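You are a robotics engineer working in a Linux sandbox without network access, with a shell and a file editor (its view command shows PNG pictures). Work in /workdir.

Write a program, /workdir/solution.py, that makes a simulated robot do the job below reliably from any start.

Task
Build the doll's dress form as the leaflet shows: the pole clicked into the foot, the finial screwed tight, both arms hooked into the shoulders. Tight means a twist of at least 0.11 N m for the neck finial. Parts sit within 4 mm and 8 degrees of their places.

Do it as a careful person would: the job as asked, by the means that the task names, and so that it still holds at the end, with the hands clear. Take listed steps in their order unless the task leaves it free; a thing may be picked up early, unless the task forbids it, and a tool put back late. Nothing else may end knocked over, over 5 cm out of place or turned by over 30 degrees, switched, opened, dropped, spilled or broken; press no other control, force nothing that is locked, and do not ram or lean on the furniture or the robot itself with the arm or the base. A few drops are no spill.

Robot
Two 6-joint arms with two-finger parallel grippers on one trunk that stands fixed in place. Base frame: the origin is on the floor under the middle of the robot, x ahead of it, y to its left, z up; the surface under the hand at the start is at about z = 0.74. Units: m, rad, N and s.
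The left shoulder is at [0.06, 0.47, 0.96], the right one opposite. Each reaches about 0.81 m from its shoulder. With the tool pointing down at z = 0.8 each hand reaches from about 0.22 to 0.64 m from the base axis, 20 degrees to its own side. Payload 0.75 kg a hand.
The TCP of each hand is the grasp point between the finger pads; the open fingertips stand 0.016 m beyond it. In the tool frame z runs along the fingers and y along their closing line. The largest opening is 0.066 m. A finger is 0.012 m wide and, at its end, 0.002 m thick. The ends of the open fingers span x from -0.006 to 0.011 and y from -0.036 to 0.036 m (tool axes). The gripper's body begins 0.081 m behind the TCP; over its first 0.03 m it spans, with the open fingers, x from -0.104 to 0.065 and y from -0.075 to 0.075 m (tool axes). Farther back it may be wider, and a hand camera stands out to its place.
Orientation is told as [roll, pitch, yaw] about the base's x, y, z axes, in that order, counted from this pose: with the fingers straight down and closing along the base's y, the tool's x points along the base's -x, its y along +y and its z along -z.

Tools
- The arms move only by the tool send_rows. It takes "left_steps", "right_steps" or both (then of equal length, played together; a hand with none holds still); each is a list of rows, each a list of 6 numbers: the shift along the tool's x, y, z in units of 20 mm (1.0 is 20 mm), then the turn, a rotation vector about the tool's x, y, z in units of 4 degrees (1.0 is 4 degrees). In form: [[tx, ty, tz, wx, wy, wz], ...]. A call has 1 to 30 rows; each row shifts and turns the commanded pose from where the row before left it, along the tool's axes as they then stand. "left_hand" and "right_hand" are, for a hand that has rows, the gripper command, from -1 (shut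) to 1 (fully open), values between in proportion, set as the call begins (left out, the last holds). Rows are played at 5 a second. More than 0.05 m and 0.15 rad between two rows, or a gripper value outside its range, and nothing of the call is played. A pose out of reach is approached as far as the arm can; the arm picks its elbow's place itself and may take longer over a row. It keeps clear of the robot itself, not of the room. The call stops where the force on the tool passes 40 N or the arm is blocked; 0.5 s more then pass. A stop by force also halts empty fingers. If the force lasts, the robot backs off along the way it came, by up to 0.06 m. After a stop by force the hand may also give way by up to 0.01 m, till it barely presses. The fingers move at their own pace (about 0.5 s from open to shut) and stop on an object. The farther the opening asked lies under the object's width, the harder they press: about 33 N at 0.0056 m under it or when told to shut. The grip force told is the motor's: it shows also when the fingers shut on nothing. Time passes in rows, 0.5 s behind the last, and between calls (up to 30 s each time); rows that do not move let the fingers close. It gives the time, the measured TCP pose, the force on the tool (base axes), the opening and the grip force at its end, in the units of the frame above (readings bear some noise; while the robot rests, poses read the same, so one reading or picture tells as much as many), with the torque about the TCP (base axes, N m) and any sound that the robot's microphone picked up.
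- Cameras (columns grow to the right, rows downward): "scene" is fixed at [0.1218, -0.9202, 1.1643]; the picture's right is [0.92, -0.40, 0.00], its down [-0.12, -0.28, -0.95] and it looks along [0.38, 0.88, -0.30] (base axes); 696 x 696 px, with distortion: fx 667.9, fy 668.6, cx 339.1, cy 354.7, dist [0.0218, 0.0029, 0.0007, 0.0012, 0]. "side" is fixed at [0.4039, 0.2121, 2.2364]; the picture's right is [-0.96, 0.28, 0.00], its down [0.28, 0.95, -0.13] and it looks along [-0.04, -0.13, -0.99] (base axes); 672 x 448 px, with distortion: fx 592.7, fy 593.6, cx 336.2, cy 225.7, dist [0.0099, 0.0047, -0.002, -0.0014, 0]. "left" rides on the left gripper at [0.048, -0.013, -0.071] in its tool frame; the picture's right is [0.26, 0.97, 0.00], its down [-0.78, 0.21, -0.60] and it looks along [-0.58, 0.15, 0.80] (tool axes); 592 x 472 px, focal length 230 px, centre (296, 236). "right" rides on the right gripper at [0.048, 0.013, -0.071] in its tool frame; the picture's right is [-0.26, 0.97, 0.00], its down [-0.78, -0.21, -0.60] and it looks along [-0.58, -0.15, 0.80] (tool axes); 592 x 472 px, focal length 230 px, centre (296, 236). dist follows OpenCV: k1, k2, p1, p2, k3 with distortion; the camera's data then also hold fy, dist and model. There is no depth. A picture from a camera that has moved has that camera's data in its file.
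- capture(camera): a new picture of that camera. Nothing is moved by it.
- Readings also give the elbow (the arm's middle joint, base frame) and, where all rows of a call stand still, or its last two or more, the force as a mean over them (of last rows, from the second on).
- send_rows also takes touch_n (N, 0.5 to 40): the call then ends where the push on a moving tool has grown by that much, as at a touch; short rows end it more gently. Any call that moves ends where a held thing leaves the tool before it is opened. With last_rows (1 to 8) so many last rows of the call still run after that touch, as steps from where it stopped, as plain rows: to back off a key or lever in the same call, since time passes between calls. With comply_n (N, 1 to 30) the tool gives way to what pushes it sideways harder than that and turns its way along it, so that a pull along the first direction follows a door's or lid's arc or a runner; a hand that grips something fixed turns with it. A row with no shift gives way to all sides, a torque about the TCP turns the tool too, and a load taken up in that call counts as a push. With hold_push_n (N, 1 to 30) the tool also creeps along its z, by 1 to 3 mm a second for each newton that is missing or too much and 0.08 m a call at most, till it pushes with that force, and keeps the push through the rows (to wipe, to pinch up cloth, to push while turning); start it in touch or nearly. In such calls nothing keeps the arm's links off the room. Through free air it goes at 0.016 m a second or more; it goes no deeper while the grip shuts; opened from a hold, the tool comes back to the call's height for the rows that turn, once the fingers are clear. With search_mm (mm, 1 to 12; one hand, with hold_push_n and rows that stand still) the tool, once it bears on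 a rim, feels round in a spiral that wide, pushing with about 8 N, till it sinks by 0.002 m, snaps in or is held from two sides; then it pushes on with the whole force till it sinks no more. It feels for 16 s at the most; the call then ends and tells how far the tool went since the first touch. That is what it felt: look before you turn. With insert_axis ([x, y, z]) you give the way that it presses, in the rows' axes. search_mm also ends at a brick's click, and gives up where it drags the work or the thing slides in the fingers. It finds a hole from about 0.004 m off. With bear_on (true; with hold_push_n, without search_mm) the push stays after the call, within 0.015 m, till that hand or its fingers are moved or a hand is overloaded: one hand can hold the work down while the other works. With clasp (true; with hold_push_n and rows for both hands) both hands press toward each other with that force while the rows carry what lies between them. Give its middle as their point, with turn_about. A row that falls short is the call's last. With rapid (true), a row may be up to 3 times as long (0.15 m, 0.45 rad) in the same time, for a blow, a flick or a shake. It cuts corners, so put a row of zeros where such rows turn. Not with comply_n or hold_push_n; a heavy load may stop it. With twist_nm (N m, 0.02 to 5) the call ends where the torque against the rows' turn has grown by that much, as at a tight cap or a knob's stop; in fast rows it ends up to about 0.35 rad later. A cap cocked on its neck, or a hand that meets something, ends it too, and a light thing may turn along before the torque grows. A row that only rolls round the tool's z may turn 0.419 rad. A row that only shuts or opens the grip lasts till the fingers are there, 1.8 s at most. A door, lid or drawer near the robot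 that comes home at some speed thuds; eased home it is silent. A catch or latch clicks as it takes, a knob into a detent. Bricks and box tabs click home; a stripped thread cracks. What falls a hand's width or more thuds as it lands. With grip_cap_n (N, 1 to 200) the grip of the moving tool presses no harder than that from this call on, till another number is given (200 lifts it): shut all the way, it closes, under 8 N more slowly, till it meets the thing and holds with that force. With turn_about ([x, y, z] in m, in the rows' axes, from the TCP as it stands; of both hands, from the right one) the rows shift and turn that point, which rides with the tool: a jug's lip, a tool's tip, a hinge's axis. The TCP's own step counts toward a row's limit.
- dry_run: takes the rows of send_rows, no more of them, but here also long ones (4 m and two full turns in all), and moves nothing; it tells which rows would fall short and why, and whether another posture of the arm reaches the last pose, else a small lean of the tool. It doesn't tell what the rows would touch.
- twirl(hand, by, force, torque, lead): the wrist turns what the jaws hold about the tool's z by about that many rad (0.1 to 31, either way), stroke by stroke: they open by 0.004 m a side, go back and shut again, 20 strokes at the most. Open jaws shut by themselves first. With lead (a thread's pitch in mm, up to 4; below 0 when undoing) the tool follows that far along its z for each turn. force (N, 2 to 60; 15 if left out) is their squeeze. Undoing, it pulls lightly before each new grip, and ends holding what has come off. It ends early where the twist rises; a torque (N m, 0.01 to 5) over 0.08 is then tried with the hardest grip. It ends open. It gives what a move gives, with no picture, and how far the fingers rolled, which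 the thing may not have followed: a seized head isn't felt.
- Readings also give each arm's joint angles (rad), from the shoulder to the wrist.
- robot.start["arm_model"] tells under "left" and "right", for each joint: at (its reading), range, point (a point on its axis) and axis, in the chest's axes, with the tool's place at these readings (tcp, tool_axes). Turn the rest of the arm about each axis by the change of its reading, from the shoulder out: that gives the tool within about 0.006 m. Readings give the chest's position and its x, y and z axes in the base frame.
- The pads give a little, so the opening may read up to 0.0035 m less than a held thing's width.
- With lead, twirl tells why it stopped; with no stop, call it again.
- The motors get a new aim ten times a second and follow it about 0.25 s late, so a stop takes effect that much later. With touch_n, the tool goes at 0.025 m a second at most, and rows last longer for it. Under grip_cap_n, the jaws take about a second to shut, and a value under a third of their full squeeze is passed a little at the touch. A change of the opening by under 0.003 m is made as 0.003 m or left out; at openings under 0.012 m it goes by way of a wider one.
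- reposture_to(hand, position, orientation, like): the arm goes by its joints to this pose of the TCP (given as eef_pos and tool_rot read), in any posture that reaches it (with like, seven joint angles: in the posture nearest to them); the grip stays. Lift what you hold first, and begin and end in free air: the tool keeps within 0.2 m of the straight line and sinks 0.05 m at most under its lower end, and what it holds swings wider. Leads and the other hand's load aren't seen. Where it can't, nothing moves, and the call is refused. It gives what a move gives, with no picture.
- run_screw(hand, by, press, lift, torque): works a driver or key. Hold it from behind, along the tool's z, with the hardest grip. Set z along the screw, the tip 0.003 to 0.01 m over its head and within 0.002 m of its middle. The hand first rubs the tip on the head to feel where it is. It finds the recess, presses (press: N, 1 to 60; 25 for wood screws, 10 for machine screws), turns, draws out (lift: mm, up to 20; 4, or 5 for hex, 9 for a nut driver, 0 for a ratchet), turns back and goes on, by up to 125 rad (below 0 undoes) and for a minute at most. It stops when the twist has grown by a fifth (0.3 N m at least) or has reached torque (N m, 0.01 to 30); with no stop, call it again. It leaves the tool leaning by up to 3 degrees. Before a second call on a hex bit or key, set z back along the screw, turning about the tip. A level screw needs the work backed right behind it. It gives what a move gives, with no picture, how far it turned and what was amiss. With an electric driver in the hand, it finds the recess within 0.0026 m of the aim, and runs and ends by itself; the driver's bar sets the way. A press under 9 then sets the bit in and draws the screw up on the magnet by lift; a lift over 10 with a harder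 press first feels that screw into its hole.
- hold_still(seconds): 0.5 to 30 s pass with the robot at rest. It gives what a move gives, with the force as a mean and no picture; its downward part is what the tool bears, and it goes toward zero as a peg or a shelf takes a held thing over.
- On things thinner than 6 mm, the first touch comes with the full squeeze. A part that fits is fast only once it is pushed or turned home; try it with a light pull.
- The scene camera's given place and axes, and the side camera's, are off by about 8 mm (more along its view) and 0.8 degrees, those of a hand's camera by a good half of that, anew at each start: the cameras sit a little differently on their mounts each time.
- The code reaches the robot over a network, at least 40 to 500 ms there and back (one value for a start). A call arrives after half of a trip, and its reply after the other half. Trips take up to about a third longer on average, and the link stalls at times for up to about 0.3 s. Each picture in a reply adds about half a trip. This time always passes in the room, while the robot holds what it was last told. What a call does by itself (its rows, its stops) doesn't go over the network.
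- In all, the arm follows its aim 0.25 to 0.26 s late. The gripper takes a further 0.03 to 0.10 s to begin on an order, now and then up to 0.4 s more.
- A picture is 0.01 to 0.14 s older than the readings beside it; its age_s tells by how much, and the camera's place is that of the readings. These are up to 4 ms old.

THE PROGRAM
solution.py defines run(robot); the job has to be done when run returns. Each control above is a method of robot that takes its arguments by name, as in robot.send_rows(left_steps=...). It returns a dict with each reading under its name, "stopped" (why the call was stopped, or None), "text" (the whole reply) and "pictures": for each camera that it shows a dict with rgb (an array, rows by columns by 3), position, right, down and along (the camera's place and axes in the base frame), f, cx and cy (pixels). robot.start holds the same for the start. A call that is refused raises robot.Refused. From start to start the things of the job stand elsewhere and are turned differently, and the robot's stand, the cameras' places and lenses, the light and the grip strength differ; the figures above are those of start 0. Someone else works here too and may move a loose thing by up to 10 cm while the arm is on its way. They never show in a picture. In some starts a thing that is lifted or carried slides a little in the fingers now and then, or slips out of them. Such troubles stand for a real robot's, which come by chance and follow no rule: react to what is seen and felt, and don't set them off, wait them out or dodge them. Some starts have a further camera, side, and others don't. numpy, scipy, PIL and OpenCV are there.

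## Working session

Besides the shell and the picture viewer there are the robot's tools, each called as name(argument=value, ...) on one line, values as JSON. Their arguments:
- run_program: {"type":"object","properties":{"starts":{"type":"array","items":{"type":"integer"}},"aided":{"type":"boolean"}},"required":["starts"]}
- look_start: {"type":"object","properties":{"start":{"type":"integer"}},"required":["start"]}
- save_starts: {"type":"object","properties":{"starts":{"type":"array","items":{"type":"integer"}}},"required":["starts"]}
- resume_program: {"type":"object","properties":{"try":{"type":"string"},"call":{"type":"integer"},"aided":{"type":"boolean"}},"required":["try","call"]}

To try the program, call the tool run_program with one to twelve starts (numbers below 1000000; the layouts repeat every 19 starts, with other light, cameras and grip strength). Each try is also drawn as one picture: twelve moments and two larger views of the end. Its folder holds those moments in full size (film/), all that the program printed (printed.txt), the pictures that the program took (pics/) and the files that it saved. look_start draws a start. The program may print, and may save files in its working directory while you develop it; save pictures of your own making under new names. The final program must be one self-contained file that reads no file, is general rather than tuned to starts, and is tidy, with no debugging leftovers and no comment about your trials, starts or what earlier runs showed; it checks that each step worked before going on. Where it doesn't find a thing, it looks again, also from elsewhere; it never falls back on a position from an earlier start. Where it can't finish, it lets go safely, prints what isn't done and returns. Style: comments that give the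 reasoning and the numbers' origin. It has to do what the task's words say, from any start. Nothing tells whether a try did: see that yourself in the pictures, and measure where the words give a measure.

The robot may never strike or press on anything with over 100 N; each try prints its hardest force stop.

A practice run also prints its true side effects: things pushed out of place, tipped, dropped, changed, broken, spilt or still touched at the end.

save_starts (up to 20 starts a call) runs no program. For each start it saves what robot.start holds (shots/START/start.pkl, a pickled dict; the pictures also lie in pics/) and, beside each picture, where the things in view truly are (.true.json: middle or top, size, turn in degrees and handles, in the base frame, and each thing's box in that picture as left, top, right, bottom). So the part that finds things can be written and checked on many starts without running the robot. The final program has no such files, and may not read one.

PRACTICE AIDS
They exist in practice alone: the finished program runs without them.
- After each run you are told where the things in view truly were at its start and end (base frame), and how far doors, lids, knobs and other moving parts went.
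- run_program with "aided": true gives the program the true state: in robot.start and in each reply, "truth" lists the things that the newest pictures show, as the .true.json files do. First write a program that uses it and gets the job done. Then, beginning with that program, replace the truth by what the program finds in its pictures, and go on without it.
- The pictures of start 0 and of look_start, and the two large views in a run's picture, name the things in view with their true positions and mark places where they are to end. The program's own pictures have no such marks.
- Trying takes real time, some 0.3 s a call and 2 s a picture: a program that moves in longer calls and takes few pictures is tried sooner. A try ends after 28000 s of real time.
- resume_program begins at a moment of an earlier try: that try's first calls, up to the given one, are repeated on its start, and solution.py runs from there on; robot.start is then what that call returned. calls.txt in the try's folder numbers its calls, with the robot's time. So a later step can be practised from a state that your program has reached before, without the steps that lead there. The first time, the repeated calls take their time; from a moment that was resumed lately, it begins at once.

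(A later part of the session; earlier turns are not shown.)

```bash
cd /workdir/dev; cat src/e_parts.py src/f_wchart.py src/j_hand.py
```

```text
# ---------------------------------------------------------------------------
# The kit. Sizes (mm) were measured in close pictures. Each part's z runs up the finished
# form from the middle of its underside, and its x along its longer width.

def square(z, x=0, half=(5.2, 5.2)):
    return rings((z, *half), sides=4, at=(x, 0, 0))


class Part:
    def __init__(self, name, colour, shape, period, grip_height, width, sides, ups=(Z,), flip=0, end=(0, 0, 0),
                 falls=()):
        self.name, self.colour, self.shape = name, colour, shape
        self.turns = [pose(R=rot(a * DEG * Z)) for a in range(0, 360, period)]      # which leave it the same
        self.grip_point, self.width = grip_height * MM * Z, width * MM
        self.sides = sides                               # the azimuths (degrees) from which a hand may take it
        self.period, self.flip = period, flip            # flipped, the hand has its camera toward the part's top
        self.middle = (shape.points.min(0) + shape.points.max(0)) / 2 * Z
        self.height = shape.points[:, 2].max()
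        self.flat = self.height < 0.65 * self.width      # it can be drawn along by its top without tipping
        self.rests = [self.resting(up) for up in ups]
        self.falls = [self.resting(up) for up in falls]  # how else it may lie after a fall
        self.end = np.array(end) * MM                    # its point that goes in first
        self.seat = None                                 # where it is to go, in the foot's frame
        self.source = None                               # where it was last picked up
        self.misses = []                                 # the hands and poses that have failed to take it
        self.pose = None                                 # where it lies, or its pose in the hand that holds it

    def resting(self, up):
        """Its pose on a floor at z = 0 with this side up and its middle over the origin."""
        axis = np.cross(up, Z)
        T = pose(R=rot(np.arctan2(norm(axis), up[2]) * (unit(axis) if norm(axis) else X)))
        return moved(T, -apply(T, self.middle) * (1, 1, 0) - apply(T, self.shape.points)[:, 2].min() * Z)

    def rest_like(self, T):
        return max(self.rests + self.falls, key=lambda rest: rest[2, :3] @ T[2, :3])

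    def fallen(self, T):
        return bool(self.falls) and T[2, 2] < 0.8


def kit():
    def block(name, colour, period, grip_height, *profile, slots=()):
        top = profile[-1][0]
        holes = [square(top)] + [square(top, x, (2.8, 5.85)) for x in slots]
        width = 2 * np.interp(grip_height, [ring[0] for ring in profile], [ring[-1] for ring in profile])
        sides = range(0, 360, 180 if period == 180 else 15)      # ovals fit the jaws only crosswise
        falls = [Y] if profile[0][1:] == profile[-1][1:] else [Y, -Z]      # some are the same upside down
        return Part(name, colour, Shape([rings(*profile)], holes), period, grip_height, width, sides, falls=falls)

    ball = [(22.3 - 10.7 * np.cos(a), 10.7 * np.sin(a)) for a in np.linspace(0.5, 3.05, 9)]
    finial = Shape([rings((0, 16), (8.6, 16), (13.7, 6)), rings(*ball, sides=16)])
    pole = Part("pole", "white", Shape([rings((0, 3.6), (3.5, 5), (240, 5), (244, 3.2), sides=4),
                                        rings((19, 11.8), (23, 11.8)), rings((244, 2.8), (257.5, 2.8), sides=16)]),
                90, 120, 10, (0, 90, 180, 270), [X])
    pole.rests.append(moved(pole.rests[0], 5.2 * MM * Z))        # on its cradles
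    arm = Shape([rings((0, 3), (1.5, 5.6), (4, 7.6), (8, 8.5), (53, 11.2), (96, 12), (108, 9.2), (110, 7.7), (112, 4.9),
                       sides=32),
                 boxes((112, -4, 38, -5, 5), (115, -4, 38, -5, 5)), boxes((96, 34, 38, -5, 5), (112, 34, 38, -5, 5))])
    lying = [(-0.12, 1, 0.03), (-0.12, -1, 0.03)]        # on its taper, with the hook's tip drooping
    return [block("foot", "iron", 90, 22, (0, 61.8), (6.9, 61.8), (10.6, 50), (20, 21.9), (27.8, 17.1)),
            pole,
            block("sleeve", "brown", 90, 36, (0, 11.9), (3.8, 14.2), (46.2, 14.2), (50, 11.9)),
            block("hip", "pink", 180, 25, (0, 40.3, 25.5), (4.3, 44.2, 27.9), (14.1, 46, 29), (30, 43.6, 27.4),
                  (46, 36.9, 23.2)),
            block("lower disc", "brown", 180, 4, (0, 36.4, 22.9), (8.9, 36.4, 22.9)),
            block("waist", "pink", 180, 14, (0, 36, 22.7), (28, 36, 22.7)),
            block("upper disc", "brown", 180, 4, (0, 36.4, 22.9), (8.9, 36.4, 22.9)),
            block("chest", "pink", 180, 23, (0, 37.2, 23.3), (31, 46.3, 29.3), (36, 46, 29.1)),
            block("shoulder", "pink", 180, 10, (0, 46.3, 29.1), (8.1, 46.8, 29.4), (16.3, 43.3, 27.2),
                  (20.2, 33.6, 20.9), slots=(-26.1, 26.1)),
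            block("neck", "pink", 90, 12, (0, 19), (24, 16)),
            Part("finial", "brown", finial, 15, 4, 32, range(0, 360, 15), falls=[Y - Z / 3]),
            Part("first arm", "pink", arm, 360, 44, 21.4, (90, 270), lying, np.pi, (36, 0, 96)),
            Part("second arm", "pink", arm, 360, 44, 21.4, (90, 270), lying, np.pi, (36, 0, 96))]


# ---------------------------------------------------------------------------
# Finding things

TRAY, RIM = TABLE + 0.005, TABLE + 0.012       # the trays' floors and rims
STILL = 1e-6                                   # the spread of what a fit is to leave alone
CELL, CELLS = 0.004, (170, 365, 13)            # the space over the bench is charted in cubes
SPACE = (0.1, -0.64, TABLE + 0.008) + CELL * np.moveaxis(np.indices(CELLS), 0, -1)


def tally(views, points):
    votes = sum(view.votes(points.reshape(-1, 3)) for view in views)
    return dict(zip(COLOURS, votes.T.reshape(-1, *points.shape[:-1])))


def patches(mask, width, size=0):
    """The mask's patches of at least this width (odd) and size in cells, filled out to convex outlines."""
    mask = cv2.morphologyEx(mask.astype(np.uint8), cv2.MORPH_OPEN, np.ones((width, width)))
    hulls = map(cv2.convexHull, cv2.findContours(mask, cv2.RETR_EXTERNAL, cv2.CHAIN_APPROX_SIMPLE)[0])
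    return cv2.fillPoly(0 * mask, [hull for hull in hulls if cv2.contourArea(hull) >= size], 1) > 0


def shrunk(mask, cells):
    return cv2.erode(mask.astype(np.uint8), np.ones((2 * cells + 1,) * 2)) > 0


class Furnishing:
    """What stays put: the `area` where parts may lie, the `floor` there, `points` to keep off and the `wall`."""

    def __init__(self, views):
        ground = SPACE[:, :, 0]
        votes = tally(views, ground)
        total = sum(votes.values()) + 0.3
        mat = patches(votes["mat"] > 0.6 * total, 5)
        if mat.mean() < 0.1:
            raise Stuck("the cutting mat is not to be seen")
        mat = cv2.fillConvexPoly(mat.astype(np.uint8), cv2.convexHull(cv2.findNonZero(mat.astype(np.uint8))), 1) > 0
        paper = patches(mat & (votes["white"] > 0.35 * total), 5, 150)      # too large for the pole's collar
        trays = patches(mat & ~paper & (votes["mat"] < 0.5 * total), 41)
        self.area = shrunk(mat, 3) & shrunk(~paper, 4)
        self.floor = np.where(trays, TRAY, TABLE)
        points = [ground[trays & ~shrunk(trays, 1)] * (1, 1, 0) + RIM * Z]
        for y in np.nonzero(paper.any(0))[0][::3]:       # the leaflet is 0.265 m high and leans back by 20 degrees
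            points.append(ground[paper[:, y].argmax(), y] + np.outer(np.arange(0, 0.27, 0.012), Z + 0.36 * X))
        # A wall rises behind the border at the mat's left end. Sewing things lie beyond its right end.
        right, self.wall = ground[mat][:, 1].min(), ground[mat][:, 1].max() + 0.01
        points += [ground[::4, 0] * (1, 0, 0) + (0, right - 0.02, TABLE + z) for z in (0.02, 0.05, 0.08)]
        self.points = np.concatenate(points)

    def bears(self, point):
        cell = np.rint((point[:2] - SPACE[0, 0, 0, :2]) / CELL).astype(int)
        return self.area[tuple(np.clip(cell, 0, np.array(CELLS[:2]) - 1))]


def likely_poses(part, rest, filled, furnishing):
    """The few poses in which the part best fills the cells of its colour and leaves none around it."""
    cells = np.argwhere(furnishing.area & (filled[:, :, :5].max(2) > 0.25))
    low, high = part.shape.points.min(0), part.shape.points.max(0)
    probes = np.random.default_rng(0).uniform(low - 9 * MM, high + 9 * MM, (6000, 3))
    depth = distance(part.shape.solids, probes)
    inside, around = probes[depth < -1 * MM][:150], probes[(depth > 3 * MM) & (depth < 9 * MM)][:200]
    span = 360 if abs(rest[2, 2]) < 0.9 else 180 if part.period == 180 else 1
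    strides, found = np.array([CELLS[1] * CELLS[2], CELLS[2], 1]), []
    for yaw in np.arange(0, span, min(15, 0.8 / norm(high - low))):      # steps that move its ends by 7 mm at most
        T, score = pose(R=rot(yaw * DEG * Z)) @ rest, 0
        for sign, probes in ((1, inside), (-1, around)):
            steps = np.rint((apply(T, probes) + (TRAY - SPACE[0, 0, 0, 2]) * Z) / CELL).astype(int)
            steps = steps[(steps[:, 2] >= 0) & (steps[:, 2] < CELLS[2])]
            score = score + sign * filled.take((cells @ strides[:2])[:, None] + steps @ strides, mode="clip").mean(1)
        found += [(score[k], yaw, cells[k], T) for k in np.argsort(-score)[:150]]
    found.sort(key=lambda f: -f[0])
    best = []
    for score, yaw, cell, T in found:
        if len(best) == 7 or score < max(0.05, 0.4 * found[0][0]):
            break
        # Which way round a long thing lies is left to its edges to tell.
        if all(norm(cell - near) * CELL > 0.025 or span == 360 and abs(wrap(yaw - other, 360)) > 90
               for other, near, _ in best):
            best.append((yaw, cell, T))
    return [moved(T, np.r_[SPACE[x, y, 0, :2], furnishing.floor[x, y]]) for _, (x, y), T in best]


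def fit_resting(part, T, views, shift, turn, solids, rough=0):
    """Fit a part that lies on the bench. With `rough` 1 the pose is a first guess; with 2 it may lean on something."""
    up, upright = np.abs(T[2, :3]) > 0.7, abs(T[2, 2]) > np.cos(1 * DEG)
    lean = STILL if upright and rough < 2 else np.array([1, 1, 2]) * (1, 2.5, 7)[rough] * DEG
    spread = np.r_[np.where(up, (1 + 2 * rough) * MM, shift * np.r_[1, 1, 1 + rough]), np.where(up, turn, lean)]
    T, support = fit(part.shape, T, views, spread, part.middle, solids=solids)
    if part.period == 90 and T[2, 2] > 0.9:
        T, support = fit(part.shape, squared(part, T, views), views, spread / 3, part.middle, solids=solids)
    return T, support


def find(parts, views, furnishing, solids):
    """Give each part the pose that the views bear out best, or None. `solids` are the things known already."""
    votes = tally(views, SPACE)
    # A cell is empty if a view sees mat or tray through it, and else of the colour that the views see there.
    doubt = 3 * (votes["mat"] + votes["tray"]) + 0.5
    free = np.repeat(furnishing.area[..., None], CELLS[2], 2)

    def take(taken):
        inside = np.zeros_like(free)
        inside[free] = np.concatenate([distance(taken, chunk) for chunk in np.array_split(SPACE[free], 100)]) < 3 * MM
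        free[inside.any(2)] = False                      # and the cells above, which borrow the thing's colours

    free &= sum(votes[part.colour] for part in parts) > 0.1 * doubt
    if len(solids):
        take(solids)
    for part in sorted(parts, key=lambda part: -part.width):
        filled = free * votes[part.colour] / (votes[part.colour] + doubt)

        def best(rests, rough):
            return max((fit_resting(part, T, views, 3 * MM, 5 * DEG, solids, rough) for rest in rests
                        for T in likely_poses(part, rest, filled, furnishing)), key=lambda f: f[1], default=(None, 0))

        part.pose, support = best(part.rests, 1)
        if support < 0.75 and part.source is not None:   # it has been carried, so it may have fallen
            T, better = best(part.rests + part.falls, 2)
            if better > support + 0.1:                   # a freer fit always does a little better
                part.pose, support = T, better
        if support < 0.5:
            part.pose = None
        else:
            take(carried(part.pose, part.shape.solids))
            solids = np.r_[solids, carried(part.pose, part.shape.solids)]


# ---------------------------------------------------------------------------
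# Taking parts up and letting them go

PAD, TIPS = 9 * MM, 16.5 * MM      # so far beyond the TCP the pads bear and the fingers end
CORNER = TIPS * Z + 5 * MM * X     # of the fingertips, on the camera's side
HOVER = 0.06 * Z
AROUND = np.arange(0, 360, 30) * DEG


# A way for a part: its poses as it comes in and as it is let go, how good that is (0 to 1), and its seat in the form.
Way = collections.namedtuple("Way", "entry end merit seat", defaults=(1, None))
# Its worth is the least ease of the arm on that way, less for want of room, for a wide swing and by the way's merit.
Plan = collections.namedtuple("Plan", "worth arm grasp way gap", defaults=(0, None, None, None, None))
POOR, GOOD = 0.06, 0.15


def grasps(part, place):
    """Poses of the tool, in the part's frame, in which it can take the part lying at that place."""
    floor = apply(place, part.shape.points)[:, 2].min()
    body = hand_shape(round(part.width / MM)).solids[6:]
    for azimuth, tilt in itertools.product(part.sides, range(0, 181 if part.fallen(place) else 91, 5)):
        T = backed(hand_pose(part.grip_point, azimuth * DEG, tilt * DEG), PAD) @ pose(R=rot(part.flip * Z))
        lowest = apply(place @ T, FINGER[-1])[:, 2].min()
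        T = moved(T, max(0, floor + 1.5 * MM - lowest) * place[2, :3])           # the tips stay above the floor
        _, closing, along = (place @ T)[2, :3]           # how steeply these axes of the tool rise
        if along < -0.2 and abs(closing) < 0.4 and distance(body, apply(inv(T), part.shape.points)).min() > 0.015:
            yield T


def giving(way, grasp):
    """The tool's poses as it brings a part along this way and draws back."""
    poses = [moved(way.entry @ grasp, k * (way.end - way.entry)[:3, 3]) for k in (1, 0.6, 0.3, 0)]
    return poses + [backed(poses[0], 0.05)]


def finger_room(T, gap, points):
    near = apply(inv(T), points[np.linalg.norm(points - T[:3, 3], axis=1) < 0.15])
    return distance(hand_shape(round(gap / MM)).solids[:6], near).min(initial=1)


class Handler(Watcher):
    def opening(self, part):
        return min(OPEN, part.width + 0.02)

    def plan(self, part, place, ways):
        """The best hand, grasp and way for a part that lies at this place."""
        options, best = [], Plan()
        for arm, grasp in itertools.product(self.arms, list(grasps(part, place))):
            T = place @ grasp
            ease = min(arm.ease(T), arm.ease(moved(T, HOVER)), 0.5)
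            trust = 0.4 ** sum(hand is arm and apart(T, missed) < 0.04 for hand, missed in part.misses)
            for way in ways if ease > 0 else ():
                least = min(ease, arm.ease(way.entry @ grasp), arm.ease(way.end @ grasp))
                if least > 0:
                    swing = np.abs(arm.ik(T) - arm.ik(way.entry @ grasp)).max()
                    options.append(Plan(trust * way.merit * least / (1 + swing ** 2 / 10), arm, grasp, way))
        points = self.obstacles([part])
        for worth, arm, grasp, way, _ in sorted(options, key=lambda plan: -plan.worth):
            if worth <= best.worth:
                break
            # The fingers open less where little room is. They are wedges, so grazing a rim does no harm.
            for gap in self.opening(part), part.width + 7 * MM:
                tips = finger_room(place @ grasp, gap, points)
                if tips > 10 * MM:
                    break
            worth *= min(1, (tips + 6 * MM) / 0.012)
            taking = [moved(place @ grasp, k * HOVER) for k in (0, 0.5)]
            for poses, width in (giving(way, grasp), part.width + 6 * MM), (taking, gap):
                if worth > best.worth:
                    worth *= min(1, self.clearance(arm, poses, points, width, tips=False) / 0.012)
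            if worth > best.worth:
                best = Plan(worth, arm, grasp, way, gap)
        return best

    def free_places(self, part, rest):
        """Poses, in no order, in which the part could lie on the bench like this, with room around it."""
        random, cells, points = np.random.default_rng(0), np.argwhere(self.furnishing.area), self.obstacles([part])
        for x, y in random.permutation(cells)[:1500]:
            spot = np.r_[SPACE[x, y, 0, :2], self.furnishing.floor[x, y]]
            T = pose(spot, rot(random.uniform(0, 2 * np.pi) * Z)) @ rest
            if (any(0.3 < norm(T[:3, 3] - arm.shoulder) < 0.6 for arm in self.arms)
                    and all(map(self.furnishing.bears, apply(T, part.shape.points[::5])))
                    and distance(part.shape.solids, apply(inv(T), points)).min() > 0.015):
                yield T

    def set_tips(self, part, track, tilt):
        """Set a corner of the shut fingertips on the first point of a track that is given in a part's frame.

        Gives the hand, and its poses along the track.
        """
        points = self.obstacles([part])

        def holds(azimuth):
            return [hand_pose(point, azimuth, tilt) @ pose(-CORNER) for point in apply(part.pose, track)]

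        def worth(arm, azimuth):
            poses = [moved(T, k * HOVER) for T in holds(azimuth) for k in (0, 1)]
            return min(*map(arm.ease, poses), 10 * self.clearance(arm, poses, points, 0, tips=False))

        arm, azimuth = max(itertools.product(self.arms, AROUND), key=lambda option: worth(*option))
        self.travel(arm, moved(holds(azimuth)[0], HOVER), OPEN)
        self.refit(part, [self.look(arm)])
        poses = holds(azimuth)
        self.glide(arm, moved(poses[0], 0.015 * Z), 0.012, gap=0)
        self.trim(arm, moved(poses[0], 0.012 * Z), CORNER, turn=2 * DEG)
        self.glide(arm, poses[0], 0.004, free=False)
        return arm, poses

    def pull_clear(self, part):
        """Draw a flat block away from what it lies against, with the fingertips in its hole."""
        points, outline = self.obstacles([part]), apply(part.pose, part.shape.points)

        def room(shift):
            return np.linalg.norm((outline + shift)[:, None, :2] - points[:, :2], axis=2).min()

        shift = max((0.025 * level(a) for a in AROUND), key=lambda s: room(s / 2) + room(s))
        track = (part.height - 0.005) * Z + np.outer((0, 1), shift @ part.pose[:3, :3])
        arm, (start, end) = self.set_tips(part, track, 30 * DEG)      # leaning, since only a corner fits the hole
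        self.glide(arm, moved(end, 0.6 * (arm.tool - start)[2, 3] * Z), 0.004, free=False)      # hardly pressing
        self.glide(arm, moved(arm.tool, HOVER), 0.015)
        part.pose = moved(part.pose, 0.7 * shift)
        self.search(part)

    def stand_up(self, part):
        """Set a block or the finial that has fallen over on its underside again."""
        on_side = part.pose[2, 2] > -0.8
        if on_side and part.period == 180:
            # Lying so, an oval is too wide for the jaws. It is tipped about its underside's edge, from behind its top.
            edge, touch = -part.width / 2 * Y, part.height * Z + part.width / 4 * Y
            track = [touch + 0.016 * Z] + [edge + rot(-a * DEG * X) @ (touch - edge) for a in (0, 20, 40, 60)]
            arm, poses = self.set_tips(part, track, 0)
            self.follow(arm, [q for leg in zip(poses, poses[1:]) for q in arc(arm, *leg, 0.005)], free=False)
            self.glide(arm, moved(arm.tool, HOVER), 0.015)
        else:
            # So near the bench a hand turns by some 110 degrees at most, so what lies on its head needs two goes.
            ups = (Z, Z + 0.3 * Y) if on_side else (0.3 * Z + X, 0.3 * Z - X)
            places = [T for up in ups for T in itertools.islice(self.free_places(part, part.resting(up)), 12)]
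            plan = self.route(part, [Way(moved(T, HOVER), T, 1 if T[2, 2] > 0.99 else 0.5) for T in places])
            self.pick(part, plan)
            self.put(plan.arm, plan.way.end)
        self.search(part)
        if part.fallen(part.pose):
            raise Stuck("the %s does not stand yet" % part.name)

    def prepare(self, part, ways):
        """Plan a part's way, once it stands and the fingers have room round it."""
        if part.fallen(part.pose):
            self.stand_up(part)
        points = self.obstacles([part])
        if part.flat and all(finger_room(part.pose @ grasp, part.width + 7 * MM, points) < 1.5 * MM
                             for grasp in grasps(part, part.pose)):
            self.pull_clear(part)
        return self.route(part, ways)

    def route(self, part, ways):
        """Plan a part's way. Where it lies ill for that, it is first laid down elsewhere."""
        direct = self.plan(part, part.pose, ways)
        if direct.worth > POOR:
            return direct
        worth, first = 1.5 * direct.worth, None
        for T in itertools.islice(self.free_places(part, part.rest_like(part.pose)), 80):
            onward = self.plan(part, T, ways)
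            if onward.worth > worth:
                there = self.plan(part, part.pose, [Way(moved(T, HOVER), T)])
                if there.worth > worth:
                    worth, first = min(onward.worth, there.worth), there
            if worth > GOOD:
                break
        if first:
            self.pick(part, first)
            self.put(first.arm, first.way.end)
            direct = self.plan(part, part.pose, ways)
        if not direct.worth:
            raise Stuck("no hand can bring the %s to its place" % part.name)
        return direct

    def pick(self, part, plan):
        arm, grasp = plan.arm, plan.grasp
        self.travel(arm, moved(part.pose @ grasp, HOVER), plan.gap)
        self.refit(part, [self.look(arm)])               # someone may have moved it meanwhile
        goal = part.pose @ grasp
        part.misses.append((arm, goal))                  # till the fingers have it
        self.glide(arm, moved(goal, HOVER * 0.6))
        self.trim(arm, moved(goal, HOVER * 0.6), across=1 * MM, up=5 * MM, turn=2 * DEG)
        self.glide(arm, moved(goal, 3 * MM * Z), 0.008, free=False)
        if (arm.tool - goal)[2, 3] > 7 * MM or arm.force[2] > 15:       # a finger has landed on something
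            if part.flat and not part.fallen(part.pose):
                self.glide(arm, moved(goal, HOVER), 0.015)
                self.pull_clear(part)
            raise Lost("the fingers do not get round the %s" % part.name)
        self.trim(arm, goal, across=1 * MM, up=1 * MM)
        self.grip(arm, 0)
        if abs(arm.gap + 2 * MM - part.width) > 4 * MM:  # the pads give by about 2 mm
            raise Lost("the %s was missed" % part.name)
        part.misses.pop()
        arm.held, part.source, part.pose = part, part.pose, inv(arm.tool) @ part.pose
        self.glide(arm, moved(goal, HOVER), 0.015)

    def let_go(self, arm, gap=None):
        part = arm.release()
        self.grip(arm, gap or self.opening(part))

    def put(self, arm, place):
        """Lay a held part on the bench."""
        part = arm.held
        self.travel(arm, moved(place, HOVER) @ inv(part.pose))
        self.check_hold(arm, self.look(arm))
        self.glide(arm, moved(place, 4 * MM * Z) @ inv(part.pose), 0.012)
        self.glide(arm, place @ inv(part.pose), 0.004, free=False)
        self.let_go(arm)
        part.pose = pose(np.r_[part.pose[:2, 3], place[2, 3]], place[:3, :3])
        self.glide(arm, moved(arm.tool, HOVER), 0.015)

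    def put_back(self, arm):
        """Lay a held part where it came from, or else anywhere that the hand can set it as it holds it."""
        part, points = arm.held, self.obstacles([arm.held])
        for T in itertools.chain([part.source], self.free_places(part, part.rest_like(part.source))):
            poses = [moved(T, k * HOVER) @ inv(part.pose) for k in (0, 1)]
            if min(map(arm.ease, poses)) > 0.03 and self.clearance(arm, poses, points, arm.gap, tips=False) > 5 * MM:
                return self.put(arm, T)
        raise Stuck("there is no place to put the %s down" % part.name)

    def refit_held(self, arm, views, slack):
        """Better the pose of a held part. It can slide along the pads and swing about their closing line."""
        part = arm.held
        closing = np.abs(part.pose[1, :3]) ** 2
        spread = slack * np.r_[2 - closing, 1.5 + 2 * closing] * np.repeat([MM, DEG], 3)
        return fit(part.shape, part.pose, views, spread, part.grip_point, arm, self.solids([part]))

    def check_hold(self, arm, view):
        """See how far a part has slid in the fingers. False if it doesn't show there."""
        T, support = max((self.refit_held(arm, [view], slack) for slack in (1, 2, 4)), key=lambda f: f[1])
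        if support > 0.4:
            arm.held.pose = T
        return support > 0.4

    def compare(self, arm, datum=None, step_aside=None):
        """See a held part and the form from both hands, and better where each is against the other.

        `step_aside` takes the other hand to a second place to look from, which tells depth.
        """
        own, far, part = self.look(arm), [self.look(self.other(arm))], arm.held
        if not self.check_hold(arm, own):
            raise Lost("the %s has shifted in the fingers" % part.name)
        if step_aside:
            with contextlib.suppress(Stuck):
                step_aside()
                far.append(self.look(self.other(arm)))
        # The arms' readings disagree by a few millimetres, so the far views are set right by the part itself.
        place = arm.tool @ part.pose
        seen, _ = fit(part.shape, place, far, [2 * MM] * 3 + [STILL] * 3, solids=self.solids([part]))
        for view in far:
            view.camera = moved(view.camera, (place - seen)[:3, 3])
        part.pose, _ = self.refit_held(arm, [own] + far, 0.7)
        self.refit_form([own] + far, datum=datum)
```

```bash
cd /workdir/dev; cat src/i_search.py src/k_job.py | head -c 29000
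```

```text
# ---------------------------------------------------------------------------
# Keeping track of the parts

# Poses (x, y, z, azimuth, tilt) from which the left hand, and mirrored the right, sees its half of the bench.
# They also bend the wrist in different ways, which the calibration needs.
SURVEY = [(.44, .22, .98, 10, 0), (.42, .38, .95, 20, -20), (.3, .45, .92, 10, 25), (.24, .3, .99, 0, -5),
          (.33, .16, .9, -70, 20), (.4, .16, .9, -40, -15)]


class Watcher(Bench):
    def survey(self):
        """Look the whole bench over with both hands, and find all that is not built in yet."""
        shots = []
        if not self.furnishing:
            shots = [(arm, self.robot.start["pictures"][arm.name], self.robot.start) for arm in self.arms]
            for arm, picture, _ in shots:
                self.calibration.locate(arm, picture)
        for arm in self.arms:
            for x, y, z, azimuth, tilt in SURVEY:
                T = hand_pose((x, -y * arm.side, z), -azimuth * DEG * arm.side, tilt * DEG)
                if self.clearance(arm, [T], self.obstacles(), OPEN) > 0.03:
                    self.travel(arm, T, OPEN)
                    shots.append((arm, self.picture(arm), self.reply))
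                    self.calibration.locate(arm, shots[-1][1])
            self.park(arm)
        now, views = self.reply, []
        for arm, picture, then in shots:                 # once more, now that the calibration has settled
            self.hear(then)
            views.append(View(picture, self.calibration.locate(arm, picture), arm, self.arms))
        self.hear(now)
        if min(map(self.calibration.count, self.arms)) < 5:
            raise Stuck("the mat's ruling is not to be seen")
        self.furnishing = self.furnishing or Furnishing(views)
        self.spot([part for part in self.parts if part not in self.built or self.pole not in self.built], views)

    def spot(self, parts, views):
        find(parts, views, self.furnishing, self.solids(parts))

    def search(self, part):
        """Find a loose part again: around its last place, and failing that all over the bench."""
        if part.pose is not None:
            place, views = apply(part.pose, part.middle) * (1, 1, 0) + TRAY * Z, []
            arm = min(self.arms, key=lambda arm: norm(place - arm.shoulder))
            self.park(self.other(arm))
            for turn, elevation in ((-35, 60), (0, 80), (35, 60)):
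                with contextlib.suppress(Stuck):
                    self.watch(arm, place, elevation * DEG, arm.outward(place) + turn * DEG, 0.26)
                    views.append(self.look(arm))
            part.pose = None
            if len(views) > 1:
                self.spot([part], views)
        if part.pose is None:
            self.survey()
        if part.pose is None:
            raise Stuck("the %s is nowhere to be seen" % part.name)

    def refit(self, part, views):
        """Better the pose of a part that lies on the bench."""
        for shift in 3 * MM, 7 * MM:
            T, support = fit_resting(part, part.pose, views, shift, 4 * DEG, self.solids([part]))
            if support > 0.5:
                part.pose = T
                return
        raise Lost("the %s has moved" % part.name)

    def refit_form(self, views, shift=1.5 * MM, turned=False, datum=None):
        """Better the pose of the form, by all of it or by one part. It may have `turned` by any angle."""
        parts, fits = [datum] if datum else list(self.built), []
        shape = Shape(parts=[(part.shape, self.built[part]) for part in parts])
        turn, angles = 2 * DEG if datum else STILL, [[0], [0]]
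        if turned and any(part.period == 180 for part in parts):     # only the oval blocks show that
            turn, angles = 5 * DEG, [(0, -12, 12), range(-84, 96, 12)]
        for wide, tries in zip((shift, 3 * shift), angles):
            fits += [fit(shape, moved(self.foot.pose, turn=a * DEG * Z), views, [wide, wide, MM, STILL, STILL, turn],
                         solids=self.solids(parts)) for a in tries]
            T, support = max(fits, key=lambda f: f[1])
            if support > 0.5:
                break
        if support < 0.35:
            raise Lost("the form has moved")
        self.foot.pose = T

    def seated(self, part, seat, views):
        """Whether the views show the part at this place of the form, within the task's 4 mm and 8 degrees."""
        T = self.foot.pose @ seat
        # Its lower edge is left out, since the top of the block below would pass for it.
        seen, support = fit(part.shape.above(1 * MM), T, views, [1.5 * MM] * 3 + [1.5 * DEG] * 2 + [3 * DEG],
                            part.middle, solids=self.solids([part]))
        miss = offset(T @ pose(part.middle), seen @ pose(part.middle))
        return support > 0.32 and norm(miss[:3]) < 4 * MM and norm(miss[3:]) < 8 * DEG


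# ---------------------------------------------------------------------------
# The job. Heights are over the foot's underside.

POLE_SEAT = 0.009                          # the pole's end, once it has clicked
COLLAR = 0.032                             # the collar's top, on which the blocks stack
TIP = POLE_SEAT + 0.2575                   # the top of the pole's stud
BALL, BALL_WIDTH = 0.0223, 0.0214          # the finial's ball: its middle over the finial's underside
AJAR = 0.044                               # fingers so far open pass the finial's base
TIGHT, IDLE = 0.11, 0.03                   # N m: the task's twist, and what the wrist's own friction reads as
WORK_SPOT = np.array([0.34, 0.07])         # both hands reach the form's top here, the left one from above
STROKE, SHORT = 5.4, 0.45                  # rad: the last joint's travel less a margin, and a short stroke
PITCH = 1 * MM                             # of the stud's thread
SKEW = 2.5 * DEG                           # blocks have play on the pole, and the finial drags them clockwise by this
SLOT, STRAP = 0.0261, 0.112                # a slot from the pole; the hook's underside in a doll arm's frame
# Let go, a doll arm swings in about its slot's edge till the tab's play is used up.
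SWING = nudged(np.eye(4), np.r_[0, 0, 0, -5 * DEG * Y], np.array([0.033, 0, STRAP]))
ASIDE = [(0, 0), (0, 0), (0, 2), (0, -2), (2, 0), (-2, 0), (0, 0)]      # after two misses the aim is varied


class Job(Handler):
    def __init__(self, robot):
        super().__init__(robot)
        self.fast = set()                                # the pole once it has clicked, the finial once it is tight
        self.doubted = None                              # the part of a step that did not end well
        self.look_on = None                              # takes the free hand to where it sees a part go in

    def place(self, seat, height=0.0):
        """A place in the form, raised by `height`, in the base frame."""
        return moved(self.foot.pose @ seat, height * Z)

    def bring(self, arm, height):
        """The tool's pose that holds its part so high over that part's seat."""
        return self.place(arm.held.seat, height) @ inv(arm.held.pose)

    def fetch(self, part, seats, entry, sight, drops=(0,)):
        """Take a part and bring it to the offset `entry` from one of its `seats`, with the other hand looking on.

        `sight` tells for that hand the point, elevation, azimuth and distance of its look.
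        The part is let go `drops` above its seat, the lower the better.
        """
        ways = [Way(self.place(seat) @ pose(entry), self.place(seat, drop), 1 / (1 + 40 * drop), seat)
                for seat in seats for drop in drops]
        plan = self.prepare(part, ways)
        arm, helper, part.seat = plan.arm, self.other(plan.arm), plan.way.seat
        self.pick(part, plan)
        self.travel(arm, plan.way.entry @ inv(part.pose))
        self.look_on = functools.partial(self.watch, helper, *sight(helper),
                                         busy=[plan.way.entry @ plan.grasp, plan.way.end @ plan.grasp])
        self.look_on()
        self.check_hold(arm, self.look(arm))             # while there is still room under it
        planned, now = (self.clearance(arm, giving(plan.way, grasp), self.obstacles([part]), arm.gap, tips=False)
                        for grasp in (plan.grasp, inv(part.pose)))
        if now < min(4 * MM, planned - 4 * MM):
            raise Stuck("the %s has slid too far in the fingers" % part.name)
        return arm, (plan.way.end - self.place(part.seat))[2, 3]

    def enter(self, arm, rim, depth, play, datum=None):
        """Lower a held part over or into what it meets at `rim` above its seat, till it is `depth` past that.

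        `play` is how well it has to be aimed, and `datum` the part of the form that counts, if not all of it.
        """
        part = arm.held
        for misses, aside in enumerate(ASIDE):
            self.glide(arm, self.bring(arm, rim + 0.007), 0.008)
            # A hand that holds a block sees the form too, and with the other hand's view that tells depth.
            plain = part in self.blocks + [self.finial] and not misses
            self.compare(arm, datum, None if plain else functools.partial(self.look_on, anew=True))
            shift = play * self.place(part.seat)[:3, :2] @ aside
            self.trim(arm, moved(self.bring(arm, rim + 0.004), shift), apply(part.pose, part.end), play, tries=7)
            for past in sorted({4 * MM, depth}):         # a miss shows after 4 mm, before it presses hard
                self.glide(arm, moved(self.bring(arm, rim - past - 0.005), shift), 0.005, free=False)
                if datum:                                # a hook's lever would hide a miss from the readings
                    self.compare(arm, datum)
                if apply(inv(self.place(part.seat)) @ arm.tool @ part.pose, part.end)[2] - part.end[2] > rim - past:
                    break
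            else:
                return
            self.glide(arm, moved(arm.tool, 0.008 * Z), 0.006, free=False)
        raise Stuck("the %s does not go in" % part.name)

    def leave(self, arm, gap=None):
        """Let a part go, draw back and see that it sits."""
        part = arm.held
        self.let_go(arm, gap)
        self.glide(arm, backed(arm.tool, 0.06), 0.015)
        if not self.seated(part, part.seat, [self.look(hand) for hand in self.arms]):
            raise Lost("the %s is not in its place" % part.name)
        self.built[part] = part.seat

    def stand_pole(self, pole):
        # The foot looks the same from four sides. Its x is taken across the robot, so the form will face it.
        self.foot.pose = max((self.foot.pose @ turn for turn in self.foot.turns), key=lambda T: T[1, 0])
        rim = self.foot.height - POLE_SEAT
        arm, _ = self.fetch(pole, [moved(turn, POLE_SEAT * Z) for turn in pole.turns], (rim + 0.03) * Z,
                            lambda helper: (apply(self.foot.pose, 0.04 * Z), 30 * DEG, None, 0.16))
        self.enter(arm, rim, 0.008, 0.7 * MM)
        self.glide(arm, self.bring(arm, 0), 0.004, free=False)
        self.let_go(arm)
        self.built[pole] = pose(POLE_SEAT * Z)

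    def click_pole(self, pole):
        """Press the pole home with a grip just over its collar, where a push cannot cock it.

        A hand from the side is best: one from behind would come close to the trunk as it draws the foot near.
        """
        holds = [(arm, backed(self.foot.pose @ turn @ hand_pose(0.05 * Z, 0, 60 * DEG), PAD))
                 for arm in self.arms for turn in pole.turns]
        arm, hold = max(holds, key=lambda h: h[0].ease(h[1]) * (1 - 0.8 * abs(h[1][0, 2])))
        if apart(arm.tool, hold) > 0.15:
            self.travel(arm, backed(hold, 0.04), self.opening(pole))
        self.glide(arm, hold)
        self.trim(arm, hold, across=1 * MM)
        self.grip(arm, 0)
        if not 0.5 * pole.width < arm.gap < 1.2 * pole.width:
            raise Lost("the pole was missed")
        relaxed = arm.command
        for push in (6, 10, 14, 18, 21, 24, 27, 30, 32, 32):      # up to 24 N are needed, and friction takes some
            if "snap" in self.sounds or not self.press(arm, -push * Z, PAD * Z):
                break
        self.send(arm, [relaxed] * 3)
        if "snap" not in self.sounds:
            raise Stuck("the pole did not click")
        self.fast.add(pole)
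        self.draw_near(arm)

    def draw_near(self, arm):
        """Slide the foot, by its pole, as close to the work spot as the things around it allow."""
        here, radius = self.foot.pose[:2, 3], self.foot.shape.points[:, 0].max()
        points = self.obstacles([self.foot, self.pole])[:, :2]

        def room(spot):
            return np.linalg.norm(np.linspace(here, spot, 8)[:, None] - points, axis=2).min() - radius

        spots = here + 0.005 * np.array(list(itertools.product(range(-44, 5), range(-20, 21))))
        spot = next(spot for spot in sorted(spots, key=lambda spot: norm(spot - WORK_SPOT))
                    if self.furnishing.bears(spot - (0.6 * radius, 0)) and room(spot) >= min(0.012, room(here))
                    or norm(spot - here) < MM)
        start = arm.tool
        goal = moved(start, np.r_[spot - here, 0])
        self.park(self.other(arm))
        self.glide(arm, goal, 0.008, free=False)
        lag = (goal - arm.tool)[:3, 3] * (1, 1, 0)       # the foot's friction holds the soft arm back
        self.glide(arm, moved(goal, 0.8 * lag), 0.008, free=False)
        self.glide(arm, moved(start, (arm.tool - start)[:3, 3] * (1, 1, 0)), free=False)
        step = offset(start, arm.tool)
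        self.foot.pose = moved(self.foot.pose, step[:3] * (1, 1, 0), step[5] * Z)
        self.grip(arm, 0.04)
        self.glide(arm, backed(arm.tool, 0.06))
        self.refit_form([self.look(arm)], 3 * MM)

    def top_sight(self, helper):
        return apply(self.foot.pose, (TIP + 0.01) * Z), 15 * DEG, helper.side * 35 * DEG, 0.15

    def seat_of(self, part):
        below = self.blocks[:self.parts.index(part) - 2]
        return pose((COLLAR + sum(block.height for block in below)) * Z)

    def thread(self, block):
        rim = TIP - self.seat_of(block)[2, 3]
        arm, drop = self.fetch(block, [self.seat_of(block) @ turn for turn in block.turns], (rim + 0.025) * Z,
                               self.top_sight, (0, 0.012, 0.024, 0.036))
        # The stud is 13.5 mm long and the chamfer under it 4 mm; below these the square pole is in the hole.
        self.enter(arm, rim, 0.02, 0.8 * MM)
        block.seat = moved(block.seat, turn=SKEW * Z)
        self.glide(arm, self.bring(arm, drop), 0.01, free=False)
        self.leave(arm)

    def cap(self, finial):
        """Set the finial on the stud, where it rests 6 mm above the neck."""
        start = moved(self.seat_of(finial), 0.006 * Z)
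        rim = TIP - start[2, 3]
        arm, _ = self.fetch(finial, [start @ turn for turn in finial.turns[::2]], (rim + 0.025) * Z, self.top_sight)
        self.enter(arm, rim, 0.004, 0.6 * MM)
        self.leave(arm)

    def from_above(self, part, height, roll):
        """The left hand's pose straight down on the form, with its pads so high on a part and this last joint angle."""
        q = self.left.ik(hand_pose(apply(self.place_of(part), (height + PAD) * Z), 0, 0))
        if q is None:
            raise Stuck("the top of the form is out of reach")
        return self.left.fk(np.r_[q[:5], roll + self.left.bias[5]])

    def reach_down(self, part, height, roll, gap):
        """Bring the left hand's fingers down round the form's top."""
        left = self.left
        self.travel(left, self.from_above(self.finial, 0.05, roll), gap, may_ask=False)
        self.refit_form([self.look(left)])
        self.trim(left, self.from_above(self.finial, 0.05, roll), across=1.5 * MM, up=5 * MM, turn=2 * DEG, tries=3)
        self.glide(left, self.from_above(part, height, roll), 0.008)

    def take_hold(self, part, height, roll, width, force=200):
        self.trim(self.left, self.from_above(part, height, roll), PAD * Z, up=1.5 * MM, turn=2 * DEG, tries=3)
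        self.grip(self.left, 0, force)
        if abs(self.left.gap + 2 * MM - width) > 4 * MM:
            raise Lost("the %s was missed" % part.name)

    def rise(self):
        self.glide(self.left, self.from_above(self.finial, 0.05, self.left.q[5]), 0.012)

    def pin_foot(self):
        """Hold the form down with the right hand's fingertips on its foot. A grip on a block would twist that
        block on the pole, and wedge the stack so that the finial felt tight too soon."""
        right, points, gap = self.right, self.obstacles([self.foot]), 0.05
        holds = [backed(hand_pose(apply(self.foot.pose, 0.012 * Z) - 0.045 * level(azimuth), azimuth, tilt), TIPS)
                 for azimuth in np.arange(30, 131, 10) * DEG for tilt in np.arange(40, 51, 5) * DEG]
        hold = max(holds, key=lambda T: min(right.ease(T) / 10, self.clearance(right, [T], points, gap, tips=False)))
        self.travel(right, backed(moved(hold, 0.015 * Z), 0.04), gap)
        self.glide(right, moved(hold, 0.008 * Z), 0.01)
        self.trim(right, moved(hold, 0.008 * Z), across=1.5 * MM, turn=2 * DEG)
        self.glide(right, moved(hold, -0.002 * Z), 0.004, free=False)
        bend = right.jacobian(right.q, TIPS * Z)[:3].T @ (-18 * Z) / right.STIFFNESS
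        self.follow(right, [right.q + right.bias + k * bend for k in (0.3, 0.6, 1)], free=False)

    def tighten(self, finial):
        """Screw the finial down by its ball, with the left hand.

        It runs free for six turns and stiffly for half a turn more, up to a hard stop. There pads at 30 N slip
        at 0.25 to 0.45 N m, well over what is asked and under what harms the thread. A slipping ball rolls out
        of the fingers, so they go by short steps in the last turn, and take hold anew for each stiff step.
        """
        left, right = self.arms
        self.pin_foot()
        self.reach_down(finial, BALL, STROKE / 2, AJAR)
        home, stiff, gap = self.seat_of(finial)[2, 3], 0, 0
        for _ in range(50):
            self.take_hold(finial, BALL, STROKE / 2, BALL_WIDTH, 30)
            gap, height, twist = max(gap, left.gap), self.built[finial][2, 3], 0
            last_turn = height < home + PITCH            # earlier than that, a twist is not from the neck
            for angle in [SHORT / 2] * 2 if stiff else [SHORT] * 12 if last_turn else [STROKE / 4] * 4:
                self.roll(left, angle, 0.25)
                twist, slipped = max(twist, self.reply["left_torque"][2] - IDLE), left.gap < gap - 1 * MM
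                if slipped or twist > 0.75 * TIGHT and not stiff:
                    break
            self.built[finial] = pose(max(home, height - PITCH * (STROKE / 2 - left.q[5]) / (2 * np.pi)) * Z)
            self.grip(left, AJAR)
            if last_turn and twist > TIGHT:
                stiff += 3 if twist > 3 * TIGHT else 1   # so much twist comes from the stop alone
                if stiff >= 10:                          # steps for the half turn and for what the pads slip
                    break
            if slipped:                                  # that may have pushed the form aside
                self.rise()
                self.reach_down(finial, BALL, STROKE / 2, AJAR)
            else:
                self.roll(left, left.aim[5] - STROKE / 2)
        else:
            raise Stuck("the finial does not get tight")
        self.rise()
        self.glide(right, moved(right.tool, 0.012 * Z), 0.006, free=False)
        self.glide(right, backed(right.tool, 0.05))
        self.watch(right, *self.top_sight(right))
        views = [self.look(left), self.look(right)]
        self.refit_form(views, turned=True)
        if not self.seated(finial, self.seat_of(finial), views):
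            raise Stuck("the finial is not down on the neck")
        self.built[finial] = self.seat_of(finial)
        self.fast.add(finial)

    def turn_left(self, seat, facing):
        """How far the form has to turn clockwise till a doll arm's seat lies toward `facing`."""
        return (heading(-self.place(seat)[:3, 0]) - facing + 12 * DEG) % (2 * np.pi) - 12 * DEG

    def turn_form(self, seat, facing):
        """Turn the form by its shoulder block, the way that tightens the finial.

        It is lifted a little for that, since the foot's friction would twist the blocks round the pole.
        """
        left, block, end = self.left, self.shoulder, self.left.limits[5, 1] - 0.1
        height = block.grip_point[2]
        for _ in range(5):
            angle = self.turn_left(seat, facing)
            if angle < 12 * DEG:
                return
            self.park(self.right)
            # Of the two holds across the oval, take the one that leaves the last joint the longer way.
            across = (inv(self.from_above(block, height, 0)) @ self.place_of(block))[:2, 1]
            roll = end - (end - np.arctan2(across[0], across[1])) % np.pi
            self.reach_down(block, height, roll, OPEN)
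            self.take_hold(block, height, roll, block.width)
            standing = left.tool[2, 3]
            self.glide(left, moved(left.tool, 0.007 * Z), 0.002, free=False)
            self.roll(left, min(angle, roll + end), 0.12)
            self.glide(left, moved(left.tool, (standing - left.tool[2, 3]) * Z), 0.002, free=False)
            self.foot.pose = moved(self.foot.pose, turn=(left.q[5] - roll) * Z)
            self.grip(left, OPEN)
            self.rise()
            self.watch(left, apply(self.foot.pose, 0.235 * Z), 45 * DEG, -85 * DEG, 0.14)
            self.refit_form([self.look(left)], 3 * MM, turned=True)
        raise Stuck("the form does not turn")

    def hook(self, part):
        """Hook a doll arm in. It lies on its side, so the form is turned till the right hand can serve it as it is."""
        shoulder, facing = self.built[self.shoulder], 0 if part.pose[2, 1] > 0 else np.pi
        seats = [shoulder @ turn @ pose((-SLOT - part.end[0], 0, self.shoulder.height - STRAP))
                 for turn in self.shoulder.turns]
        taken = [self.built[other] for other in self.doll_arms if other in self.built]
        seat = min((S for S in seats if all(apart(S, T) > 0.1 for T in taken)), key=lambda S: self.turn_left(S, facing))
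        self.turn_form(seat, facing)
        rim = STRAP - part.end[2]
        arm, _ = self.fetch(part, [seat], (-0.02, 0, rim + 0.01),
                            lambda helper: (apply(self.place(seat, rim), part.end), 45 * DEG, -85 * DEG, 0.12))
        self.compare(arm, self.shoulder)                 # one finger is to pass between the arm and the chest
        self.enter(arm, rim, 0.004, 0.4 * MM, self.shoulder)
        self.glide(arm, self.bring(arm, 0.001), 0.004, free=False)
        part.seat = seat @ SWING
        self.leave(arm, part.width + 15 * MM)            # wide enough that the finger doesn't drag it askew

    def steps_left(self):
        """What is still to do, in the leaflet's order."""
        steps = ([(self.stand_pole, self.pole, self.built), (self.click_pole, self.pole, self.fast)]
                 + [(self.thread, block, self.built) for block in self.blocks]
                 + [(self.cap, self.finial, self.built), (self.tighten, self.finial, self.fast)]
                 + [(self.hook, part, self.built) for part in self.doll_arms])
        return [(step, part) for step, part, done in steps if part not in done]

    def free_hands(self):
        """Put back what is held, open the fingers and draw both hands away."""
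        for arm in sorted(self.arms, key=lambda arm: -arm.tool[2, 3]):
            with contextlib.suppress(Stuck, self.robot.Refused):
                if arm.held:
                    self.put_back(arm)
                self.grip(arm, min(OPEN, arm.gap + 0.02))
                if self.clearance(arm, [arm.tool], self.obstacles(), arm.gap) < 0.03:
                    self.glide(arm, backed(arm.tool, 0.05), 0.015)
        for arm in self.arms:
            with contextlib.suppress(Stuck, self.robot.Refused):
                self.park(arm)

    def take_stock(self):
        """See where the form stands, and which of its loose parts truly sit in it."""
        if self.pole not in self.built:
            return self.search(self.foot)
        views = []
        for arm in self.arms:                            # from further off than anyone would move the form
            self.watch(arm, apply(self.foot.pose, 0.13 * Z), 25 * DEG, arm.side * 70 * DEG, 0.28)
            views.append(self.look(arm))
        try:
            self.refit_form(views, 4 * MM, turned=True)
        except Lost:
            self.find_form(views)
        for part in {max(self.built, key=self.parts.index), *self.doll_arms} & (set(self.built) - self.fast):
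            part.seat, part.pose = self.built.pop(part), None
        for _, part in self.steps_left():
            if part.seat is not None and part not in self.built and self.seated(part, part.seat, views):
                self.built[part] = part.seat

    def find_form(self, views):
        before = self.foot.pose
        self.spot([self.foot], views)
        self.foot.pose, found = before, self.foot.pose
        if found is None:
            raise Stuck("the form is nowhere to be seen")
        self.foot.pose = pose(found[:3, 3], before[:3, :3])
        self.refit_form(views, 3 * MM, turned=True)

    def build(self):
        """Work through the steps. After any trouble, and at the end, see afresh how things stand."""
        self.survey()
        for attempt in range(16):
            try:
                if attempt or self.foot.pose is None:
                    self.free_hands()
                    self.take_stock()
                if not self.steps_left():
                    return
                while self.steps_left():
                    step, part = self.steps_left()[0]
                    if part not in self.built and (part.pose is None or part is self.doubted):
                        self.search(part)
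                    self.doubted = part
                    step(part)
                    self.doubted = None
            except (Stuck, self.robot.Refused) as trouble:
                print("Trouble: %s." % trouble)


def run(robot):
    job = Job(robot)
    try:
        job.build()
    except Exception as trouble:                         # whatever it was, the hands still have to let go
        print("Giving up: %s." % trouble)
    job.free_hands()
    for step, part in job.steps_left():
        print("Not done: %s (%s)." % (step.__name__.replace("_", " "), part.name))
```

```bash
cd /workdir/dev; cat t27.py; echo ------; cat t28.py; echo -----; cat t26.py; ls ../runs | tail -30; cat build.py; cat ed.py
```

```text
import sys,glob,pickle,numpy as np
N=[('dress form foot',.754),('pole sleeve',.797),('hip block',.844),('waist disc',.872),('waist block',.89),('waist disc',.909),('chest block',.931),('shoulder block',.959),('neck block',.981)]
for d in sorted(sum([glob.glob(f'/workdir/runs/{r}*') for r in sys.argv[1:]],[])):
    try: L=pickle.load(open(d+'/log.pkl','rb'))
    except Exception as e: continue
    first={};last={}
    for s in L['shots']:
        t=s.get('truth')
        if not t: continue
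        t=t['things'] if isinstance(t,dict) else t
        P=[x for x in t if x['name']=='square pole' and .87<x['centre'][2]<.88]
        if not P: continue
        F=[x for x in t if x['name']=='neck finial' and x['centre'][2]>1.0135 and x['centre'][2]<1.017]
        for x in t:
            for i,(n,z) in enumerate(N):
                if x['name']==n and np.hypot(*(np.array(x['centre'])-P[0]['centre'])[:2])<.003 and abs(x['centre'][2]-z)<.002:
                    y=int(round((x['yaw']-P[0]['yaw']+45)%90-45));last[i]=y
                    if F or i not in first: first[i]=y
    if len(last)==9: print(d.split('/')[-1],'SKEW' in open(d+'/solution.py').read(),'set',' '.join('%+d'%first[i] for i in range(9)),' end',' '.join('%+d'%last[i] for i in range(9)))
------
import sys,glob,pickle,numpy as np
for d in sorted(glob.glob('/workdir/runs/0[2-4]*')):
    try:
        if 'held thing left' not in open(d+'/dbg.txt').read(): continue
        L=pickle.load(open(d+'/log.pkl','rb'))
    except Exception as e: continue
    C=L['calls'];tg={}
    for i,(k,a,r) in enumerate(C):
        for h in('left','right'):
            if a.get(h+'_hand')==-1: tg[h]=(r['time_s'],r[h+'_eef_pos'][2],r[h+'_finger_gap'])
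        s=r.get('stopped')
        if s and 'held thing left' in s:
            h='left' if '(left' in s else 'right'
            if h in tg and tg[h][1]<.85: print(d.split('/')[-1],h,'width %.0f'%(tg[h][2]*1e3),'after %.1f s'%(r['time_s']-tg[h][0]),'rise %.0f mm'%((r[h+'_eef_pos'][2]-tg[h][1])*1e3),s[:18])
-----
import sys,glob,pickle,numpy as np
N=['square pole','dress form foot','pole sleeve','hip block','waist disc','waist block','chest block','shoulder block','neck block']
for d in sorted(sum([glob.glob(f'/workdir/runs/{r}*') for r in sys.argv[1:]],[])):
    try: L=pickle.load(open(d+'/log.pkl','rb'))
    except Exception as e: continue
    last=None;seq={}
    for s in L['shots']:
        t=s.get('truth')
        if not t: continue
        t=t['things'] if isinstance(t,dict) else t
        P=[x for x in t if x['name']=='square pole' and x['centre'][2]>.87 and x['centre'][2]<.88]
        if not P: continue
        for x in t:
            if x['name']=='waist disc' and np.hypot(*(np.array(x['centre'])-P[0]['centre'])[:2])<.003 and min(abs(x['centre'][2]-.872),abs(x['centre'][2]-.909))<.002:
                k='up' if x['centre'][2]>.89 else 'lo';y=int(round((x['yaw']-P[0]['yaw']+45)%90-45))
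                q=seq.setdefault(k,[])
                if not q or q[-1][1]!=y: q.append(((s['tag']+' -').split()[0][:4],y))
    if seq: print(d.split('/')[-1],*[k+' '+' '.join('%s%+d'%e for e in v) for k,v in seq.items()],sep=' | ')
049_start127
050_start114
051_start130
051_start131
051_start132
051_start133
051_start134
051_start135
051_start136
051_start137
051_start138
051_start139
051_start140
051_start141
052_start0
052_start1
052_start2
052_start3
052_start4
052_start5
052_start6
052_start7
053_start0
054_start1
055_start5
056_start6
057_start7
058_start4
059_start0
059_start1
import glob,sys
src=''.join(open(f).read() for f in sorted(glob.glob('/workdir/dev/src/*.py')))
open('/workdir/dev/lib.py','w').write(src)
if len(sys.argv)>1:
    src+=open('/workdir/dev/exp/dbg.py').read()+open(f'/workdir/dev/exp/{sys.argv[1]}.py').read()
open('/workdir/solution.py','w').write(src)
compile(src,'solution.py','exec')
import sys
def sub(f,a,b,n=1):
    p='/workdir/dev/src/'+f+'.py';s=open(p).read()
    assert s.count(a)==n,(f,s.count(a),a[:80]);open(p,'w').write(s.replace(a,b))
def block(f,start,end,new):
    "replace from the text `start` up to (not including) the text `end`"
    p='/workdir/dev/src/'+f+'.py';s=open(p).read()
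    assert s.count(start)==1,(f,s.count(start),start);i=s.index(start);j=s.index(end,i+1) if end else len(s)
    open(p,'w').write(s[:i]+new+s[j:])
```

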